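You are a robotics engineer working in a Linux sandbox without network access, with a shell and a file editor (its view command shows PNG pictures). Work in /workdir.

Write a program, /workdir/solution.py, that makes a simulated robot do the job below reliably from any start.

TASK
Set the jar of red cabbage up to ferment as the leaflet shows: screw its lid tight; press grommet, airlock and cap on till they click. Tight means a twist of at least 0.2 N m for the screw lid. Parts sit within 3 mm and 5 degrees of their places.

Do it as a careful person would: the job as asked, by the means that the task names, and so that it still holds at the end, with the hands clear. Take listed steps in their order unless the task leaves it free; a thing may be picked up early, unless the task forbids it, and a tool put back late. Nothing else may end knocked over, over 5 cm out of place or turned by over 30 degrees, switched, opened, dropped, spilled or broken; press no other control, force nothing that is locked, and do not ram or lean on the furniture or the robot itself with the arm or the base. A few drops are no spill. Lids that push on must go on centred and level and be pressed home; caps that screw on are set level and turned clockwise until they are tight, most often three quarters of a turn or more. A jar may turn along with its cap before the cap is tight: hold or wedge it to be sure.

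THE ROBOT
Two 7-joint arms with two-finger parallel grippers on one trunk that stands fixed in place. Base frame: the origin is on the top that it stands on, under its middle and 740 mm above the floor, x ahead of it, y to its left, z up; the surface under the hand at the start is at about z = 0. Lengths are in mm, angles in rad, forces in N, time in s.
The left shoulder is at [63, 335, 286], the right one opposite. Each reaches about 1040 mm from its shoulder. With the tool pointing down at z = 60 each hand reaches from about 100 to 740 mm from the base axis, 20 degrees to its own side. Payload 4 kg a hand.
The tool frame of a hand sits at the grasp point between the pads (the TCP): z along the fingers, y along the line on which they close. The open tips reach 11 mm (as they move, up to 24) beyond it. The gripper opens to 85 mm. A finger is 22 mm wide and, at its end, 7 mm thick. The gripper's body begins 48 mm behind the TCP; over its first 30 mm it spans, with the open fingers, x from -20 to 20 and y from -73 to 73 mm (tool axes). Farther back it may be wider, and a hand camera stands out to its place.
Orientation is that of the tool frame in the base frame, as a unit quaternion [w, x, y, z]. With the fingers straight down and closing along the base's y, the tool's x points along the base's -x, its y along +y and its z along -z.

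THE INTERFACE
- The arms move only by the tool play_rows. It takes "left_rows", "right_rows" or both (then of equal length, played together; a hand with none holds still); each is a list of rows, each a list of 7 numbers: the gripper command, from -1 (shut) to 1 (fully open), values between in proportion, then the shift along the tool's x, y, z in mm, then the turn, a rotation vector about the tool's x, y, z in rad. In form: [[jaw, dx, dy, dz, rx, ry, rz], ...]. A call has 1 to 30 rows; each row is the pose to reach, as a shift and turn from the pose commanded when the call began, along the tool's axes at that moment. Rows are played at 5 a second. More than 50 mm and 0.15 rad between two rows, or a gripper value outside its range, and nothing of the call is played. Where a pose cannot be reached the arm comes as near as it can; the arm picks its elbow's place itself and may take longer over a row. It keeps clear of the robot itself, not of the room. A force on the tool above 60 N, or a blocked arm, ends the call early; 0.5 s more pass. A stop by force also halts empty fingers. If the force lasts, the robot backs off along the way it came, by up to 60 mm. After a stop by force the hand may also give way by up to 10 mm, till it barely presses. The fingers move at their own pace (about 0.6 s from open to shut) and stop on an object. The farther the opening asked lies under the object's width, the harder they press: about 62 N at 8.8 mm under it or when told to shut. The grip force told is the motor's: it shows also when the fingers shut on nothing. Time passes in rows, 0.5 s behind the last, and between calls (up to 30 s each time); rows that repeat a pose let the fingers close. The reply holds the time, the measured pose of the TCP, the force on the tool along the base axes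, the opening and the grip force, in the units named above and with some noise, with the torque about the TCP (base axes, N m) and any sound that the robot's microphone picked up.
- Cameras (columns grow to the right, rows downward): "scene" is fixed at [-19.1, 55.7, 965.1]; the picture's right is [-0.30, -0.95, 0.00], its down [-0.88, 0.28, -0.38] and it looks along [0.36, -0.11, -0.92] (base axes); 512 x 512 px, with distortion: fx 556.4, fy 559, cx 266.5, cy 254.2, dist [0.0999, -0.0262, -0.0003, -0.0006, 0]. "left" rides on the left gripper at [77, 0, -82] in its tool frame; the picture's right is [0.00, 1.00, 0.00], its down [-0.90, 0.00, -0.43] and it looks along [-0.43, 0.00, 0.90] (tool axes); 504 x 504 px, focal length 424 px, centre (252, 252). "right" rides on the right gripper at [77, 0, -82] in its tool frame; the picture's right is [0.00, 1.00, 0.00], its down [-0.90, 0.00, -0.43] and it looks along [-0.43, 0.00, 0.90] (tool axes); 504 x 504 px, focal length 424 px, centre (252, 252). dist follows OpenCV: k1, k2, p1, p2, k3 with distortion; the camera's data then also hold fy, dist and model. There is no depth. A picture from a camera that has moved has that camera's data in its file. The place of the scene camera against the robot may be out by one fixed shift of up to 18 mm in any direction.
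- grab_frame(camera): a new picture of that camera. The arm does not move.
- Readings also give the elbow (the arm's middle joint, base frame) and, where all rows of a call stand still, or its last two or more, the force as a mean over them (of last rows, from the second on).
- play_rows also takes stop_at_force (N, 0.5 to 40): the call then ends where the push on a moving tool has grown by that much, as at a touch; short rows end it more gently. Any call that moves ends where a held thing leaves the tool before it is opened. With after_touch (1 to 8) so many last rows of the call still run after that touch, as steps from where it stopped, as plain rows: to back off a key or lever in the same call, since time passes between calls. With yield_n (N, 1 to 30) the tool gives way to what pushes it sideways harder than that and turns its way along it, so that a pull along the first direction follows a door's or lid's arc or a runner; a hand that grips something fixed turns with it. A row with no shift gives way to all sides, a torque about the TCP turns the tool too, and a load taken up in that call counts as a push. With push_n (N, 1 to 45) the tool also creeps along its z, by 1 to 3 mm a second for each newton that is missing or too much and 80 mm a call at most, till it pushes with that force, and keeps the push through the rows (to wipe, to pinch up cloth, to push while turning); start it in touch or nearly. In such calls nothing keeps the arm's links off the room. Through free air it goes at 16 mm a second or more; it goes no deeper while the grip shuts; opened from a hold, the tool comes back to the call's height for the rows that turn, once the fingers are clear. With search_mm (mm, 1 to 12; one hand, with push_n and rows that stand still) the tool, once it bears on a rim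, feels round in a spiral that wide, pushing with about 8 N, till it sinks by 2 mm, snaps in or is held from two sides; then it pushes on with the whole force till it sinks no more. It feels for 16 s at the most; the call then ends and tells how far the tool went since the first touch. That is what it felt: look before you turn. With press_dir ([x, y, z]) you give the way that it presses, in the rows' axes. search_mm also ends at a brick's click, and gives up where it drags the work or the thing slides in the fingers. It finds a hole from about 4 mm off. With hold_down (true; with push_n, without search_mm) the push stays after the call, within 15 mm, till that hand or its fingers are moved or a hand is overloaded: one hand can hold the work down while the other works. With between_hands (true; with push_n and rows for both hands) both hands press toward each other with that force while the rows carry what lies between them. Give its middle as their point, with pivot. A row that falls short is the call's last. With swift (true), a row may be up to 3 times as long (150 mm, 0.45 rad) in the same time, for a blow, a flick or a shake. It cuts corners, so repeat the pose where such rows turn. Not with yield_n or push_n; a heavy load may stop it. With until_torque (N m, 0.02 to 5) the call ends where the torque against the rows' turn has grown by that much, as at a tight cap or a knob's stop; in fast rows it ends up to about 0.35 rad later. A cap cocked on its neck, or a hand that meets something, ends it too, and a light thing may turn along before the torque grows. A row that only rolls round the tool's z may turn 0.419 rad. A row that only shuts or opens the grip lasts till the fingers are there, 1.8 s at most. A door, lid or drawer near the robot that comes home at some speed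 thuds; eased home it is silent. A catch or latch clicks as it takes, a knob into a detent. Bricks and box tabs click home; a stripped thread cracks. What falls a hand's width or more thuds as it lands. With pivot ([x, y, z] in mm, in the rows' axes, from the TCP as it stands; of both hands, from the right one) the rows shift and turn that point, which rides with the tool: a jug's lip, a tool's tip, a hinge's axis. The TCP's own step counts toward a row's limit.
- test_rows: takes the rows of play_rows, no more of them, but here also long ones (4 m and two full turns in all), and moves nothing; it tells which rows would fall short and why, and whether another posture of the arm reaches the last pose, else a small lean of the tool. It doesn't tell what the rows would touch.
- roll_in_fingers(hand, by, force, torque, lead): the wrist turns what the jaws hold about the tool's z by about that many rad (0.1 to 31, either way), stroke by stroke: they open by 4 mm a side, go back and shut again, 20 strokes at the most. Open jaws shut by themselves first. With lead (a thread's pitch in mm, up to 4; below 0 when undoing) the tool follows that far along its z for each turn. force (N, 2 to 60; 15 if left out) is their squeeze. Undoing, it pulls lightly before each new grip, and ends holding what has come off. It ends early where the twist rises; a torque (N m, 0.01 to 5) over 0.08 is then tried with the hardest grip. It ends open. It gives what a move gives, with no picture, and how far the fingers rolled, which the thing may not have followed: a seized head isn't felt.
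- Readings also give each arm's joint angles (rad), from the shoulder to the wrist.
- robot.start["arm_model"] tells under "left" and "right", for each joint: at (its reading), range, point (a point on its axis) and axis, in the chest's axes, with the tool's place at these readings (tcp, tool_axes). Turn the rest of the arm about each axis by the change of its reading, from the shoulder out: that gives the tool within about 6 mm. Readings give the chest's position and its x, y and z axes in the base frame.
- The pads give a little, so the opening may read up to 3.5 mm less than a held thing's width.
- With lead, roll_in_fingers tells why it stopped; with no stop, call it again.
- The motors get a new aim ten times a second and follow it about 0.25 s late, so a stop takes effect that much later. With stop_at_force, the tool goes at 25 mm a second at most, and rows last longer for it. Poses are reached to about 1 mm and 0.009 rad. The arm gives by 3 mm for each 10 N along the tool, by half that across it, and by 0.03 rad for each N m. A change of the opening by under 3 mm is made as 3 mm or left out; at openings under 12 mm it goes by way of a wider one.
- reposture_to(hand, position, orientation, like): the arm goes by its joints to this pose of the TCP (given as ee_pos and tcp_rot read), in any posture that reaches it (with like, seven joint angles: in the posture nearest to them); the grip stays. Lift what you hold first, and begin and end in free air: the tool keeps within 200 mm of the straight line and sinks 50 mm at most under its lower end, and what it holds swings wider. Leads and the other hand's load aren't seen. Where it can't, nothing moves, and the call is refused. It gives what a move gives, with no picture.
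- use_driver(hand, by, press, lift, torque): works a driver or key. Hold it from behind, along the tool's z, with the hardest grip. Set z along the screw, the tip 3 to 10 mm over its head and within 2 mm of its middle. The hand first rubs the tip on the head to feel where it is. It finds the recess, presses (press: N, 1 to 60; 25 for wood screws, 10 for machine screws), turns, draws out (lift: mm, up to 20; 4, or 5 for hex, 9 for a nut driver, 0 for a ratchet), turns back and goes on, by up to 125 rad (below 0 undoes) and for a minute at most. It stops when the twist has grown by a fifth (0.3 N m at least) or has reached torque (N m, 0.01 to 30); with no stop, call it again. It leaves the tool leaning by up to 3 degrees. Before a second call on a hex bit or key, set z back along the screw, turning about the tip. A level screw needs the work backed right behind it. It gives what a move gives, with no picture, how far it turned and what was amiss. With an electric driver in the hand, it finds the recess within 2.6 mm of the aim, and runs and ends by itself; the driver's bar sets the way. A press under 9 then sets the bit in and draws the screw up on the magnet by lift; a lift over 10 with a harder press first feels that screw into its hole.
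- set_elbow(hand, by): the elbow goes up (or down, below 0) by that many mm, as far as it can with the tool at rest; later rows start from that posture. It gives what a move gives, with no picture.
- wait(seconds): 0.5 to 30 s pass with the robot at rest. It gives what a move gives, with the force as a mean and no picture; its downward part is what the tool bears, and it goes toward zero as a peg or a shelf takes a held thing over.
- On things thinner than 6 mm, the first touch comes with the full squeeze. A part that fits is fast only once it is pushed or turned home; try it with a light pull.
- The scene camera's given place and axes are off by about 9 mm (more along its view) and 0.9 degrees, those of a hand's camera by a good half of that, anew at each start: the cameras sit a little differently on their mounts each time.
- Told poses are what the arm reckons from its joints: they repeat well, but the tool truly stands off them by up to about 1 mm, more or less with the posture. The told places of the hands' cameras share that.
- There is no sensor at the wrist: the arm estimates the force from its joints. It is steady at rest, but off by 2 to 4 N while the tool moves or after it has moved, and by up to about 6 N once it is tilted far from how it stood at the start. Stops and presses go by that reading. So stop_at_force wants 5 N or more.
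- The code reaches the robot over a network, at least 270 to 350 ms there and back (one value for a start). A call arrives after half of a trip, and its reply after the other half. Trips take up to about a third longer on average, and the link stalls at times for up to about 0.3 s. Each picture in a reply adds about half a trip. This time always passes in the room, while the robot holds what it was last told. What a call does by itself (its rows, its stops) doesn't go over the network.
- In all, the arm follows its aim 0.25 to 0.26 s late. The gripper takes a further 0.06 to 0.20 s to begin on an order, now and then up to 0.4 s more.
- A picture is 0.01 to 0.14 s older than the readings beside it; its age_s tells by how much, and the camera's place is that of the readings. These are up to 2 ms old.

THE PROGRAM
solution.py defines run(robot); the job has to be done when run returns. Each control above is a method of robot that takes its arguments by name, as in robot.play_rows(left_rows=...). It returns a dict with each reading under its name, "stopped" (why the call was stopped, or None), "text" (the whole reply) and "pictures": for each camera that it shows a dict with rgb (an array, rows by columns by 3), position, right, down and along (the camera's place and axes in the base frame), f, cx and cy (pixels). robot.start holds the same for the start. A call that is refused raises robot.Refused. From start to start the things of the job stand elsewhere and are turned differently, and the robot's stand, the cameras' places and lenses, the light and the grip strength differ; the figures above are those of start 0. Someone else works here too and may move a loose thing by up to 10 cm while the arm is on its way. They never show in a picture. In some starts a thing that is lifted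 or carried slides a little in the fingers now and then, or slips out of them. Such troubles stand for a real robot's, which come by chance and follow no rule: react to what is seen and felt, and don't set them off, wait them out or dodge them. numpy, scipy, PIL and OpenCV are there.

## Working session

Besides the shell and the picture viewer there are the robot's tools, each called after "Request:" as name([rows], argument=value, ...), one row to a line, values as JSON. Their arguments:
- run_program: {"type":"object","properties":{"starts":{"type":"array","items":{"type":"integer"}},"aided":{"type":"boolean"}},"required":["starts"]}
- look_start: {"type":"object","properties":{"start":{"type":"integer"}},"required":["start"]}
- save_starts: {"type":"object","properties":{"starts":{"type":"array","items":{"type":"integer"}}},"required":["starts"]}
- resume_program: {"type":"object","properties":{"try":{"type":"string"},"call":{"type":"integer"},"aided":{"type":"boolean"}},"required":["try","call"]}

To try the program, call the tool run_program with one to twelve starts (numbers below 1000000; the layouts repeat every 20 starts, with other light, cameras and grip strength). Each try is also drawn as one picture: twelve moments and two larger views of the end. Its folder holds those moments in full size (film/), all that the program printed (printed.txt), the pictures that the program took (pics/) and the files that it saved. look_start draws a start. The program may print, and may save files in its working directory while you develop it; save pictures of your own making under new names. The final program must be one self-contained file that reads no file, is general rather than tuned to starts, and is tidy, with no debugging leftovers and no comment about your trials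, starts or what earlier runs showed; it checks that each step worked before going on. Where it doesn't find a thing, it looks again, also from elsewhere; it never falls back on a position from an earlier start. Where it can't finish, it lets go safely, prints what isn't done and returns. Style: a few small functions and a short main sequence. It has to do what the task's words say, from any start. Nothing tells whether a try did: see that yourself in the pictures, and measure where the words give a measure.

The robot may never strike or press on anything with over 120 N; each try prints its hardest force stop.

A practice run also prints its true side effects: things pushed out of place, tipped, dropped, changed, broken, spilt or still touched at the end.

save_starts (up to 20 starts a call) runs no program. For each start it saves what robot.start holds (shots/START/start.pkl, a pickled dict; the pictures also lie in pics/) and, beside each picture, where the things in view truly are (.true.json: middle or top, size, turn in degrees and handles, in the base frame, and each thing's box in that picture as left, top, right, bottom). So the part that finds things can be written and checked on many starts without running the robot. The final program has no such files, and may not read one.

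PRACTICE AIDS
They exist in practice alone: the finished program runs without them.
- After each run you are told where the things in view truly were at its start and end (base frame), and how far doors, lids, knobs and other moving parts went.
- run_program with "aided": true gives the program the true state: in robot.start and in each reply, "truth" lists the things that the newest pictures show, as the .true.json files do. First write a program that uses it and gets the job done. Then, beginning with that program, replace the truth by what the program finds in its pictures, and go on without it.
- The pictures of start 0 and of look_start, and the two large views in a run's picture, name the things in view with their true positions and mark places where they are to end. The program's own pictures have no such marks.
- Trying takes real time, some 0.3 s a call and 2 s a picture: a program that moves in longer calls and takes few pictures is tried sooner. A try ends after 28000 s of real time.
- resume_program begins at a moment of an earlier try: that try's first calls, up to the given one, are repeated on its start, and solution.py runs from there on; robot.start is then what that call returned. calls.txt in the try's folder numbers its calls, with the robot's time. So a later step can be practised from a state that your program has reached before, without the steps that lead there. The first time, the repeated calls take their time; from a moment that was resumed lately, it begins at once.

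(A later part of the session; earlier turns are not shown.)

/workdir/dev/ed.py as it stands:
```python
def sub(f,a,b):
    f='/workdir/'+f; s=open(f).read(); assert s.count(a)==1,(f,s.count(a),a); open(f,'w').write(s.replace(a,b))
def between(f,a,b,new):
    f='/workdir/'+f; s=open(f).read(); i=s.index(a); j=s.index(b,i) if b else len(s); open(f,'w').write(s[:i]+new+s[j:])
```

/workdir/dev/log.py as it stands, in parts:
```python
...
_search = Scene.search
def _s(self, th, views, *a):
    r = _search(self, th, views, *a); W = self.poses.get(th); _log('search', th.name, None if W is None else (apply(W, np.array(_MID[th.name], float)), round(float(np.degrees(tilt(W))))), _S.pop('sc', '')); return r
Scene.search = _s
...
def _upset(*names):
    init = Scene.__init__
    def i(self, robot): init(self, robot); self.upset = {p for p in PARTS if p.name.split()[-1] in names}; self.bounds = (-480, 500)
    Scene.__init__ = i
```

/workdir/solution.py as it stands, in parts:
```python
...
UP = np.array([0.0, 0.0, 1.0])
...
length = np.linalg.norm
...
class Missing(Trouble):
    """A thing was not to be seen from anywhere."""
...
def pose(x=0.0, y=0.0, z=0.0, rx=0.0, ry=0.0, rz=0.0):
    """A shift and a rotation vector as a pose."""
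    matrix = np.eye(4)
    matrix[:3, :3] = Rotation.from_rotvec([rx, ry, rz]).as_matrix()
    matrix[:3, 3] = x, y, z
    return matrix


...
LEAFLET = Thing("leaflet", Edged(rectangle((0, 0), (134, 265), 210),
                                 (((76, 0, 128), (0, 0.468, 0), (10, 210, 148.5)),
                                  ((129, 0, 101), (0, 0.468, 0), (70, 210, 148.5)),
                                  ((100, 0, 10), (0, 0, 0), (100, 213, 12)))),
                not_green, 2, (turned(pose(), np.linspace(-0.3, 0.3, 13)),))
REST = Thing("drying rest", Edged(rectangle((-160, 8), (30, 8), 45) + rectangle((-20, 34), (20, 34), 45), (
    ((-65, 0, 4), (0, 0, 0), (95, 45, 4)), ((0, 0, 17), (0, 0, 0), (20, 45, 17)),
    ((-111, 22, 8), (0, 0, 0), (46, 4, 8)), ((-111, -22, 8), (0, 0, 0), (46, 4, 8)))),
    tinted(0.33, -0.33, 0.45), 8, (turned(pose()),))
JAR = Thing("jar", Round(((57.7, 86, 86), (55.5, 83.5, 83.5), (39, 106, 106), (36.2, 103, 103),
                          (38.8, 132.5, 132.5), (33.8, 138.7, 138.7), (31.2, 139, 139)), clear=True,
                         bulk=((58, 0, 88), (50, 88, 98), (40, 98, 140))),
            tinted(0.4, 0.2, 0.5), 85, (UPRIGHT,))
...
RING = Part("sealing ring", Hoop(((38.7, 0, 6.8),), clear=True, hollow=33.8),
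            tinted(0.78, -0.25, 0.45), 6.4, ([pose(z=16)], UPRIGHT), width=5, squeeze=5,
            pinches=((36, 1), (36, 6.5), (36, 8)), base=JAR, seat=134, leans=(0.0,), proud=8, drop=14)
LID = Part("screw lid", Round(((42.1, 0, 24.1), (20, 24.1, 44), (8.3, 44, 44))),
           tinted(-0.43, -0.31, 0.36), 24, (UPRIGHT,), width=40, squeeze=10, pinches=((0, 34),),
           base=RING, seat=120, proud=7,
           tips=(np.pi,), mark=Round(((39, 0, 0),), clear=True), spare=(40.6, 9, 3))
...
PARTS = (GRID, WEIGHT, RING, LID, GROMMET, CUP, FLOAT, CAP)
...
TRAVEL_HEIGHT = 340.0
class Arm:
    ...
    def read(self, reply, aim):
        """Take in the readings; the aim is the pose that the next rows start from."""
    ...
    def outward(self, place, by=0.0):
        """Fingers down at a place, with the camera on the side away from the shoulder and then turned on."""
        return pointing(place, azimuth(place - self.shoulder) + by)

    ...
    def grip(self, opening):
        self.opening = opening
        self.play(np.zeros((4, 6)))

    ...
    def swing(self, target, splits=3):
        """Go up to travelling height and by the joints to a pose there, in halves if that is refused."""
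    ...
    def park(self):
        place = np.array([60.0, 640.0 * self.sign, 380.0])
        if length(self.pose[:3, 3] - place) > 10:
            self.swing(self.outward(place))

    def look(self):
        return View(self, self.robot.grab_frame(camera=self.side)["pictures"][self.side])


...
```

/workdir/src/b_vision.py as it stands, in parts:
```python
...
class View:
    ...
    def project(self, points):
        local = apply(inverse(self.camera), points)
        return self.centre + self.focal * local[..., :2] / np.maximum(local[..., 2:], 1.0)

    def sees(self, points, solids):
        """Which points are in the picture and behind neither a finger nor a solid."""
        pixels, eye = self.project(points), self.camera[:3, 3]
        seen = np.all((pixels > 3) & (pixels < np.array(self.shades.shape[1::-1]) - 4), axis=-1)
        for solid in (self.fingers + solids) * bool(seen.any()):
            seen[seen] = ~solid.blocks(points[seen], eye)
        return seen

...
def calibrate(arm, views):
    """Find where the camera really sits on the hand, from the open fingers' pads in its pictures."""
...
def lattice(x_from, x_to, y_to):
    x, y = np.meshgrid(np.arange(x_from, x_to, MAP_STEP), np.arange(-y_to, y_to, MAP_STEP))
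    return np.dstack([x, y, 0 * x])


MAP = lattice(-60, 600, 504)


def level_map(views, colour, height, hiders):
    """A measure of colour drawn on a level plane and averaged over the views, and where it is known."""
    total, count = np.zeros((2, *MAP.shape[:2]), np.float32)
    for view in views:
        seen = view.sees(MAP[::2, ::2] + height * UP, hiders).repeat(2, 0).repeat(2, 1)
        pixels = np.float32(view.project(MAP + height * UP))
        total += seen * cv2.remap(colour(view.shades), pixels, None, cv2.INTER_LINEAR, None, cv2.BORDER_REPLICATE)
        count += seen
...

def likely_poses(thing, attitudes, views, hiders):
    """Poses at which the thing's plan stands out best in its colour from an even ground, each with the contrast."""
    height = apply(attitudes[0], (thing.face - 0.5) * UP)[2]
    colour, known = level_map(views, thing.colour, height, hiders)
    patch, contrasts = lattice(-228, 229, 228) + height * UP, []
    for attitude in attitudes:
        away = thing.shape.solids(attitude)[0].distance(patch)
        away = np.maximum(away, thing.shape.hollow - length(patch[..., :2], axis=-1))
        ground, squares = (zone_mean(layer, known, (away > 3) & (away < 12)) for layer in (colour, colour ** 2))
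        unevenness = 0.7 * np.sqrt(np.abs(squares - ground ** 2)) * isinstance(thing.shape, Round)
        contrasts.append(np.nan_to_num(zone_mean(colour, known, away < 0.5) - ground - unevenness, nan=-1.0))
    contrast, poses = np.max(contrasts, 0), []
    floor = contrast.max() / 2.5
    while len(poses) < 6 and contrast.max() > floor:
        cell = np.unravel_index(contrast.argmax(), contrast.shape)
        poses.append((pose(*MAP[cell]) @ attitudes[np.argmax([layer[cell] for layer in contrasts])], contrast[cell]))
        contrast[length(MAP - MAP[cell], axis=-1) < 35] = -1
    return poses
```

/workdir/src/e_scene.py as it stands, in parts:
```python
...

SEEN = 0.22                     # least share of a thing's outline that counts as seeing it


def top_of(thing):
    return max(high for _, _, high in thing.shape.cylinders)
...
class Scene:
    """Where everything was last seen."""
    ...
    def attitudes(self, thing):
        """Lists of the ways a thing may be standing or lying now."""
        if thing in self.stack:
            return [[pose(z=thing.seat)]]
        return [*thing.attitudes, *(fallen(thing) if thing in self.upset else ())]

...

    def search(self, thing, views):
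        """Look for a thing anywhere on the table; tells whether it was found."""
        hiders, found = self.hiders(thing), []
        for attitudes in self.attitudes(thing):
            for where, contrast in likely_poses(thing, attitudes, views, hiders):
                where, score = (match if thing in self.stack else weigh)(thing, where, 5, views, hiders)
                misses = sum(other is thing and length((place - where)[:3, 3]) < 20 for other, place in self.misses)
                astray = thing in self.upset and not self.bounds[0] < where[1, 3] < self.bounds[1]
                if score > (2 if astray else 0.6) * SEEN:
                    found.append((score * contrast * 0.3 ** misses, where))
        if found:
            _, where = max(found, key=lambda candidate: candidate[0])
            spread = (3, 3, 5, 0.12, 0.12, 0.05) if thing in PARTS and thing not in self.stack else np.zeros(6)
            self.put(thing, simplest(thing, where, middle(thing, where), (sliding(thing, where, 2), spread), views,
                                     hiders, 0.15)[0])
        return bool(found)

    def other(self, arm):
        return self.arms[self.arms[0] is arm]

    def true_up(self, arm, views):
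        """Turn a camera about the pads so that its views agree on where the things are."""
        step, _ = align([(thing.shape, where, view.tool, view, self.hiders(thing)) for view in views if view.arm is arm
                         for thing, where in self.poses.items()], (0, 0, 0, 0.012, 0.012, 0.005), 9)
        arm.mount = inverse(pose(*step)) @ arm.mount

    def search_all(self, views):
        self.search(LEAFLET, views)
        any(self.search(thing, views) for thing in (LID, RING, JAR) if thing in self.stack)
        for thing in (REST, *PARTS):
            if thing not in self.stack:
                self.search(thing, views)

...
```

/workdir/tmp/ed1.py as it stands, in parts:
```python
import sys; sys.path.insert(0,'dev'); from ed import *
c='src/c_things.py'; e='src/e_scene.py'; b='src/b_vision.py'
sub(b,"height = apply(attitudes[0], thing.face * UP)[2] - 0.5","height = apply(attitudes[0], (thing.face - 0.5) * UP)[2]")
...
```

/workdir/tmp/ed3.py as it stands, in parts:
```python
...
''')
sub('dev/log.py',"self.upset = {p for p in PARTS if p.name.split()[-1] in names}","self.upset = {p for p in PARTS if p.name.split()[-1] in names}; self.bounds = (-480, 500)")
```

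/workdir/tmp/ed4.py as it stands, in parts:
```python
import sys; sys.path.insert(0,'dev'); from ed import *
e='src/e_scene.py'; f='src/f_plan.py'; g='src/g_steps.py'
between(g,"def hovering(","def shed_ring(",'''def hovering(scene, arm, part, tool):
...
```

```bash
cd /workdir && cat tmp/offs.py | head -40; for r in 067 072; do echo "#### $r"; for f in runs/${r}_start*/log.txt; do echo -n "$(echo $f | cut -c15-17) "; grep -a -A22 -m1 '>> set_on .* grommet' $f | grep -a 'fit pic\|sear' | head -6 | sed -E 's/.*fit pic[0-9]+ (screw )?([a-z]+) ([0-9.]+).* err (\[[^]]*\]|\?).*/\2 \3 \4/; s/.* play . (\[[^]]*\]).*sear.*/FEEL \1/' | tr -s ' ' | tr '\n' '|'; echo; done; done
```

```text
import sys,glob,pickle,numpy as np,collections
np.set_printoptions(suppress=True,precision=1,linewidth=200)
N={'press grid':'grid','stoneware weight':'weight','sealing ring':'ring','screw lid':'lid','grommet':'grommet','airlock cup':'cup','float':'float','airlock cap':'cap'}
out=collections.defaultdict(list)
for d in sorted(sum((glob.glob(f'/workdir/runs/{r}*') for r in sys.argv[1:]),[])):
    P=pickle.load(open(d+'/pics.pkl','rb')); last={}; 
    for p in P:
        t=p['truth']; t=t.get('things',t) if isinstance(t,dict) else t
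        T={x['name']:x for x in t if 'centre' in x}
        ref=T.get('jar of red cabbage')
        if not ref: continue
        for k,n in N.items():
            if k in T and np.hypot(*(np.array(T[k]['centre'])-ref['centre'])[:2])<10 and p['load'] is None:
                last[n]=(np.array(T[k]['centre'])-[*ref['centre'][:2],0],T[k]['tilt'],d[-12:])
    for n,v in last.items(): out[n].append(v)
for n,v in out.items():
    o=np.array([x[0] for x in v]); r=np.hypot(*o[:,:2].T); i=np.argsort(-r)[:5]
    print('%-8s n%d mean'%(n,len(v)),o.mean(0),'sd',o.std(0),'z',o[:,2].min(),o[:,2].max(),'tilt',max(x[1] for x in v),'worst',[(round(r[k],1),v[k][2][-3:]) for k in i])
#### 067
144 grommet 0.67 [ 0.3 0.1 -0.2]|grommet 0.71 [ 0. -0.3 0. ]|lid 0.71 [-0.2 0.1 0. ]|grommet 0.71 [-0.1 0.2 -0.3]|lid 0.48 [ 0.2 -0. 0. ]|lid 0.49 [-0.2 -0. 0. ]|
145 grommet 0.54 [-0.2 -0.2 -1.1]|grommet 0.57 [-0.9 -1.1 -1.1]|lid 0.66 [-0. -0. 0.]|grommet 0.57 [-0.8 -1.6 -2.4]|lid 0.47 [-0. -0.2 0. ]|FEEL [269.3 -45.6 190.9]|
146 grommet 0.78 [ 1. -0.5 1.1]|grommet 0.78 [ 0.8 -0.5 0.6]|lid 0.75 [ 0.8 -0.5 0. ]|grommet 0.85 [ 1. -0.5 0.5]|lid 0.46 [ 1. -0.9 0. ]|FEEL [285.2 -28. 191.5]|
147 grommet 0.60 [1.1 0.7 0.3]|grommet 0.75 [ 0.7 0.8 -0.3]|lid 0.68 [1.2 1.3 0. ]|grommet 0.72 [ 0.9 0.5 -0.6]|lid 0.56 [1. 1. 0.]|lid 0.55 [0.9 0.7 0. ]|
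148 grommet 0.67 [-0.8 0.9 1.5]|grommet 0.76 [-0.2 0.4 1.2]|lid 0.72 [-0.2 -0.4 0. ]|grommet 0.75 [-0.3 0. 1.3]|lid 0.44 [ 0.1 -0.5 0. ]|FEEL [321.6 -73.4 191.6]|
150 grommet 0.79 [ 0.1 -0.2 1.2]|grommet 0.80 [0.2 0.2 1.6]|lid 0.71 [-0.4 -1.1 0. ]|grommet 0.80 [ 0.7 -0.1 0.5]|lid 0.47 [-0.1 -1. 0. ]|FEEL [277.7 -51.8 191.7]|
151 grommet 0.66 [-0.4 -1.8 0.4]|grommet 0.72 [-0.8 -2. -0.7]|lid 0.78 [-1.1 -1.8 0. ]|grommet 0.64 [-0.5 -1.9 -0.5]|lid 0.49 [-0.7 -2.1 0. ]|lid 0.52 [-1.2 -2.2 0. ]|
152 
153 grommet 0.65 [-1.1 -0.6 0. ]|grommet 0.67 [-0.1 -1.4 -0.6]|lid 0.74 [-0.6 -0.8 0. ]|grommet 0.63 [-0.8 -1.6 -0.4]|lid 0.56 [-0.3 -0.9 0. ]|lid 0.56 [-0.5 -0.6 0. ]|
154 grommet 0.68 [ 0.1 -0.5 0.8]|grommet 0.69 [-0.3 -0.8 0.9]|lid 0.79 [ 0. -0.8 0. ]|grommet 0.66 [-0.3 -0.2 0. ]|lid 0.46 [-0.3 -0.8 0. ]|lid 0.52 [-0.4 -0.9 0. ]|
155 grommet 0.65 [ 0.9 -0.7 0.2]|grommet 0.66 [ 0.7 -1.4 -0.3]|lid 0.57 [ 1.1 -0.8 0. ]|grommet 0.59 [ 0.6 -1.4 -0.5]|lid 0.51 [ 0.6 -0.8 0. ]|lid 0.55 [ 0.9 -0.9 0. ]|
156 grommet 0.75 [ 0.6 -0.5 -0.2]|grommet 0.76 [ 0.4 -0. -0.2]|lid 0.66 [0.6 0.3 0. ]|grommet 0.78 [ 0.4 -0.4 -0.7]|lid 0.58 [ 0.7 -0.1 0. ]|FEEL [302.3 -60.8 191.7]|
#### 072
157 grommet 0.70 [ 0.2 0.1 -1.1]|grommet 0.76 [-0.5 -0.8 -0.7]|lid 0.78 [-0.4 0.2 0. ]|grommet 0.78 [ 0.3 -0.1 -0.5]|lid 0.56 [-0.2 -0. 0. ]|lid 0.60 [-0.3 -0.1 0. ]|
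158 grommet 0.75 [ 0.3 -0.1 -0.3]|grommet 0.76 [ 1. -0.1 -0.8]|lid 0.78 [ 1.2 -0.6 0. ]|grommet 0.74 [ 0.3 0. -0.2]|lid 0.56 [ 0.8 -0.4 0. ]|lid 0.59 [ 0.6 -0.3 0. ]|
159 grommet 0.72 [-0.7 -0.2 0.4]|grommet 0.73 [-0.5 -0.3 -0.3]|lid 0.75 [-0.2 -0. 0. ]|grommet 0.76 [-0.9 -0.6 0.4]|lid 0.52 [-0.2 -0. 0. ]|lid 0.56 [-0.2 -0.5 0. ]|
160 grommet 0.64 [-1.5 1.4 0.7]|grommet 0.74 [-0.7 1.1 0.5]|lid 0.77 [-1.4 0.4 0. ]|grommet 0.73 [-0.5 1. 0.2]|lid 0.58 [-0.9 0.5 0. ]|lid 0.62 [-1.8 0.4 0. ]|
161 
162 grommet 0.58 [-0.5 -0.5 -1.4]|grommet 0.65 [-0.5 -1.3 -1.4]|lid 0.71 [-0.5 -0.1 0. ]|grommet 0.62 [-0.7 -1.2 -2.5]|lid 0.58 [-0.8 -0.1 0. ]|FEEL [324.4 15. 191.5]|
163 grommet 0.83 [-0.9 1.3 1.2]|grommet 0.82 [0.1 0.3 0.9]|lid 0.71 [-0. 0.4 0. ]|grommet 0.77 [-0. 1.2 1.8]|lid 0.59 [-0.2 0.3 0. ]|lid 0.56 [-0.5 0.2 0. ]|
164 grommet 0.67 [-0.8 -0.2 0.7]|grommet 0.68 [ 0.2 -0.2 -0.2]|lid 0.78 [ 0.2 -0.9 0. ]|grommet 0.68 [-0.2 -0.3 0. ]|lid 0.51 [-0.6 -0.7 0. ]|FEEL [298.5 -6.1 192.4]|
165 grommet 0.60 [ 1.3 0.1 -0.5]|grommet 0.69 [ 0.7 -0.4 -0.1]|lid 0.72 [ 0.7 -0.5 0. ]|grommet 0.66 [ 1.2 -0.7 -0.3]|lid 0.57 [ 0.6 -0.4 0. ]|FEEL [269.7 -45.7 192.1]|
166 grommet 0.77 [-0. -0.3 1. ]|grommet 0.78 [-0.2 -0.3 1. ]|lid 0.76 [-0.3 -1. 0. ]|grommet 0.81 [ 0.1 -0.3 0.6]|lid 0.56 [ 0.2 -1.2 0. ]|FEEL [284.6 -27.6 191.6]|
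167 grommet 0.63 [-0.2 1. 0.7]|grommet 0.70 [0.1 0.3 0.5]|lid 0.78 [0.4 0.7 0. ]|grommet 0.75 [-0.7 1. 0. ]|lid 0.58 [-0.1 0.6 0. ]|lid 0.65 [0.2 0.5 0. ]|
175 grommet 0.59 [-0.6 0.3 -0.1]|grommet 0.62 [ 0.4 -1.3 -1.1]|lid 0.65 [ 0.5 -0.1 0. ]|grommet 0.70 [-0.7 1.7 1.7]|lid 0.56 [0.3 0.3 0. ]|FEEL [317.8 -40.3 191.7]|
```

```bash
cd /workdir && cp -r src tmp/src_074 && python - <<'E'
import sys; sys.path.insert(0,'dev')
from ed import *
f='src/b_vision.py'
sub(f,'''MAP = lattice(-60, 600, 504)


def level_map(views, colour, height, hiders):
    """A measure of colour drawn on a level plane and averaged over the views, and where it is known."""
    total, count = np.zeros((2, *MAP.shape[:2]), np.float32)
    for view in views:
        seen = view.sees(MAP[::2, ::2] + height * UP, hiders).repeat(2, 0).repeat(2, 1)
        pixels = np.float32(view.project(MAP + height * UP))
''','''def level_map(cells, views, colour, hiders):
    """A measure of colour drawn on a lattice and averaged over the views, and where it is known."""
    total, count = np.zeros((2, *cells.shape[:2]), np.float32)
    for view in views:
        seen = view.sees(cells[::2, ::2], hiders).repeat(2, 0).repeat(2, 1)
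        pixels = np.float32(view.project(cells))
''')
sub(f,'def likely_poses(thing, attitudes, views, hiders):','def likely_poses(thing, attitudes, area, views, hiders):')
sub(f,'level_map(views, thing.colour, height, hiders)','level_map(area + height * UP, views, thing.colour, hiders)')
sub(f,"""        poses.append((pose(*MAP[cell]) @ attitudes[np.argmax([layer[cell] for layer in contrasts])], contrast[cell]))
        contrast[length(MAP - MAP[cell], axis=-1) < 35] = -1""","""        poses.append((pose(*area[cell]) @ attitudes[np.argmax([layer[cell] for layer in contrasts])], contrast[cell]))
        contrast[length(area - area[cell], axis=-1) < 35] = -1""")
f='src/e_scene.py'
sub(f,'''SEEN = 0.22                     # least share of a thing's outline that counts as seeing it
''','''SEEN = 0.22                     # least share of a thing's outline that counts as seeing it
NEAR, WIDE = lattice(-60, 600, 504), lattice(-90, 600, 750)
LOOKOUTS = (290, 130, NEAR), (220, 60, NEAR), (360, 200, NEAR), (200, 520, WIDE)   # ahead, aside, the area searched
''')
sub(f,'def search(self, thing, views):\n        """Look for a thing anywhere on the table;','def search(self, thing, area, views):\n        """Look for a thing anywhere in an area;')
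sub(f,'likely_poses(thing, attitudes, views, hiders)','likely_poses(thing, attitudes, area, views, hiders)')
between(f,'    def search_all(self, views):','\x00','') if False else None
s=open(f).read(); i=s.index('    def search_all(self, views):')
s=s[:i]+'''    def search_all(self, area, views, known):
        """Search for all that is not taken as known; the jar is told by the topmost of its wide parts."""
        jar = [thing for thing in (LID, RING, JAR) if thing in self.stack]
        for things in ([LEAFLET], jar, *([thing] for thing in (REST, *PARTS) if thing not in self.stack)):
            any(self.search(thing, area, views) for thing in things if thing not in known)

    def survey(self, ahead, aside, area, known):
        """Look round with the free hands and find the jar and all that is not yet on it."""
        views, untried = [], [arm for arm in self.arms if arm.mount is None]
        for arm in self.arms:
            if arm.load is None:
                self.other(arm).park()
                arm.grip(85)
                for yaw in np.linspace(-2.6, 2.6, 6):
                    arm.swing(arm.outward(np.array([ahead, aside * arm.sign, TRAVEL_HEIGHT]), yaw))
                    views.append(arm.look())
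                if arm in untried:
                    calibrate(arm, views[-6:])
        self.search_all(area, views, known)
        if untried:
            for arm in untried:
                self.true_up(arm, views)
            self.search_all(area, views, known)
            sides = [0, *(where[1, 3] for where in self.poses.values())]
            self.bounds = min(sides) - 120, max(sides) + 200

    def find(self, *things):
        """Look round till the things are found: for everything first, then from elsewhere for what is missing."""
        for count, lookout in enumerate(LOOKOUTS):
            if any(thing not in self.poses for thing in things):
                self.survey(*lookout, known=set(self.poses) if count else ())
        missing = [thing.name for thing in things if thing not in self.poses]
        if missing:
            raise Missing("not found: " + ", ".join(missing))
'''
open(f,'w').write(s)
sub('dev/log.py','def _s(self, th, views, *a):\n    r = _search(self, th, views, *a)','def _s(self, th, *a):\n    r = _search(self, th, *a)')
E
grep -n 'MAP\b' src/*.py dev/*.py; dev/res.sh 5 5 && cat >> solution.py <<'E'
_upset('cup')
_sv = Scene.survey
def _sv2(self, *a, **k):
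    _sv(self, *a, **k); self.bounds = (-356, 557)
Scene.survey = _sv2
E
python -c "import solution"; awk 'length>120' src/*.py
```

```text
(no output)
```

Request:
resume_program(try="075_start223", call=356, aided=true)

```text
start 223: the program ran to its end; ended at 2819 s after 459 calls; force stops 0; side effects: none; picture: runs/076_start223/film.png
truly, at the start (base frame, mm): jar of red cabbage middle [301.0, 64.0, 70.0], turned -95.0 degrees; press grid middle [403.0, -177.0, 16.0], turned -14.0 degrees; stoneware weight middle [305.0, -236.0, 13.0], turned 117.0 degrees; sealing ring middle [256.0, 210.0, 19.0], turned -89.0 degrees; float middle [30.0, 125.0, 17.0], turned 179.0 degrees; screw lid middle [173.0, -60.0, 22.0], turned 178.0 degrees; grommet middle [367.0, 185.0, 36.0], turned -89.0 degrees; airlock cup middle [272.0, 357.0, 18.0], turned -53.0 degrees; airlock cap middle [192.0, 56.0, 8.0], turned 24.0 degrees; leaflet middle [518.0, 166.0, 133.0], turned -88.0 degrees; drying rest middle [301.0, 211.0, 17.0], turned -89.0 degrees; leaflet middle [721.0, 230.0, 133.0], turned 90.0 degrees; knurled nut middle [255.0, -440.0, 205.0], turned -90.0 degrees; copper hopper middle [255.0, -440.0, 144.0], turned -90.0 degrees; new burr middle [220.0, -310.0, 41.0], turned -90.0 degrees
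truly, at the end (base frame, mm): jar of red cabbage middle [297.0, 62.0, 70.0], turned -94.0 degrees; float middle [30.0, 125.0, 17.0], turned 179.0 degrees; screw lid middle [297.0, 62.0, 142.0], turned -10.0 degrees; grommet middle [297.0, 62.0, 166.0], turned -90.0 degrees; airlock cup middle [614.0, 424.0, 19.0], turned 85.0 degrees; airlock cap middle [192.0, 56.0, 8.0], turned 24.0 degrees; knurled nut middle [255.0, -440.0, 205.0], turned -90.0 degrees; copper hopper middle [255.0, -440.0, 144.0], turned -90.0 degrees; scrap tray middle [240.0, -605.0, 14.0], turned -90.0 degrees; coffee mill middle [255.0, -440.0, 103.0], turned -90.0 degrees; grounds drawer middle [237.0, -440.0, 44.0], turned -90.0 degrees
airlock cup: it lies another way
airlock cup: no room to take the airlock cup
airlock cup: the rows must be a list of 1 to 30 entries
airlock cup: no room to take the airlock cup
airlock cup: no room to take the airlock cup
airlock cup: it lies another way
airlock cup: it lies another way
airlock cup: it lies another way
airlock cup: no room to take the airlock cup
Not done: airlock cup, float, airlock cap
```

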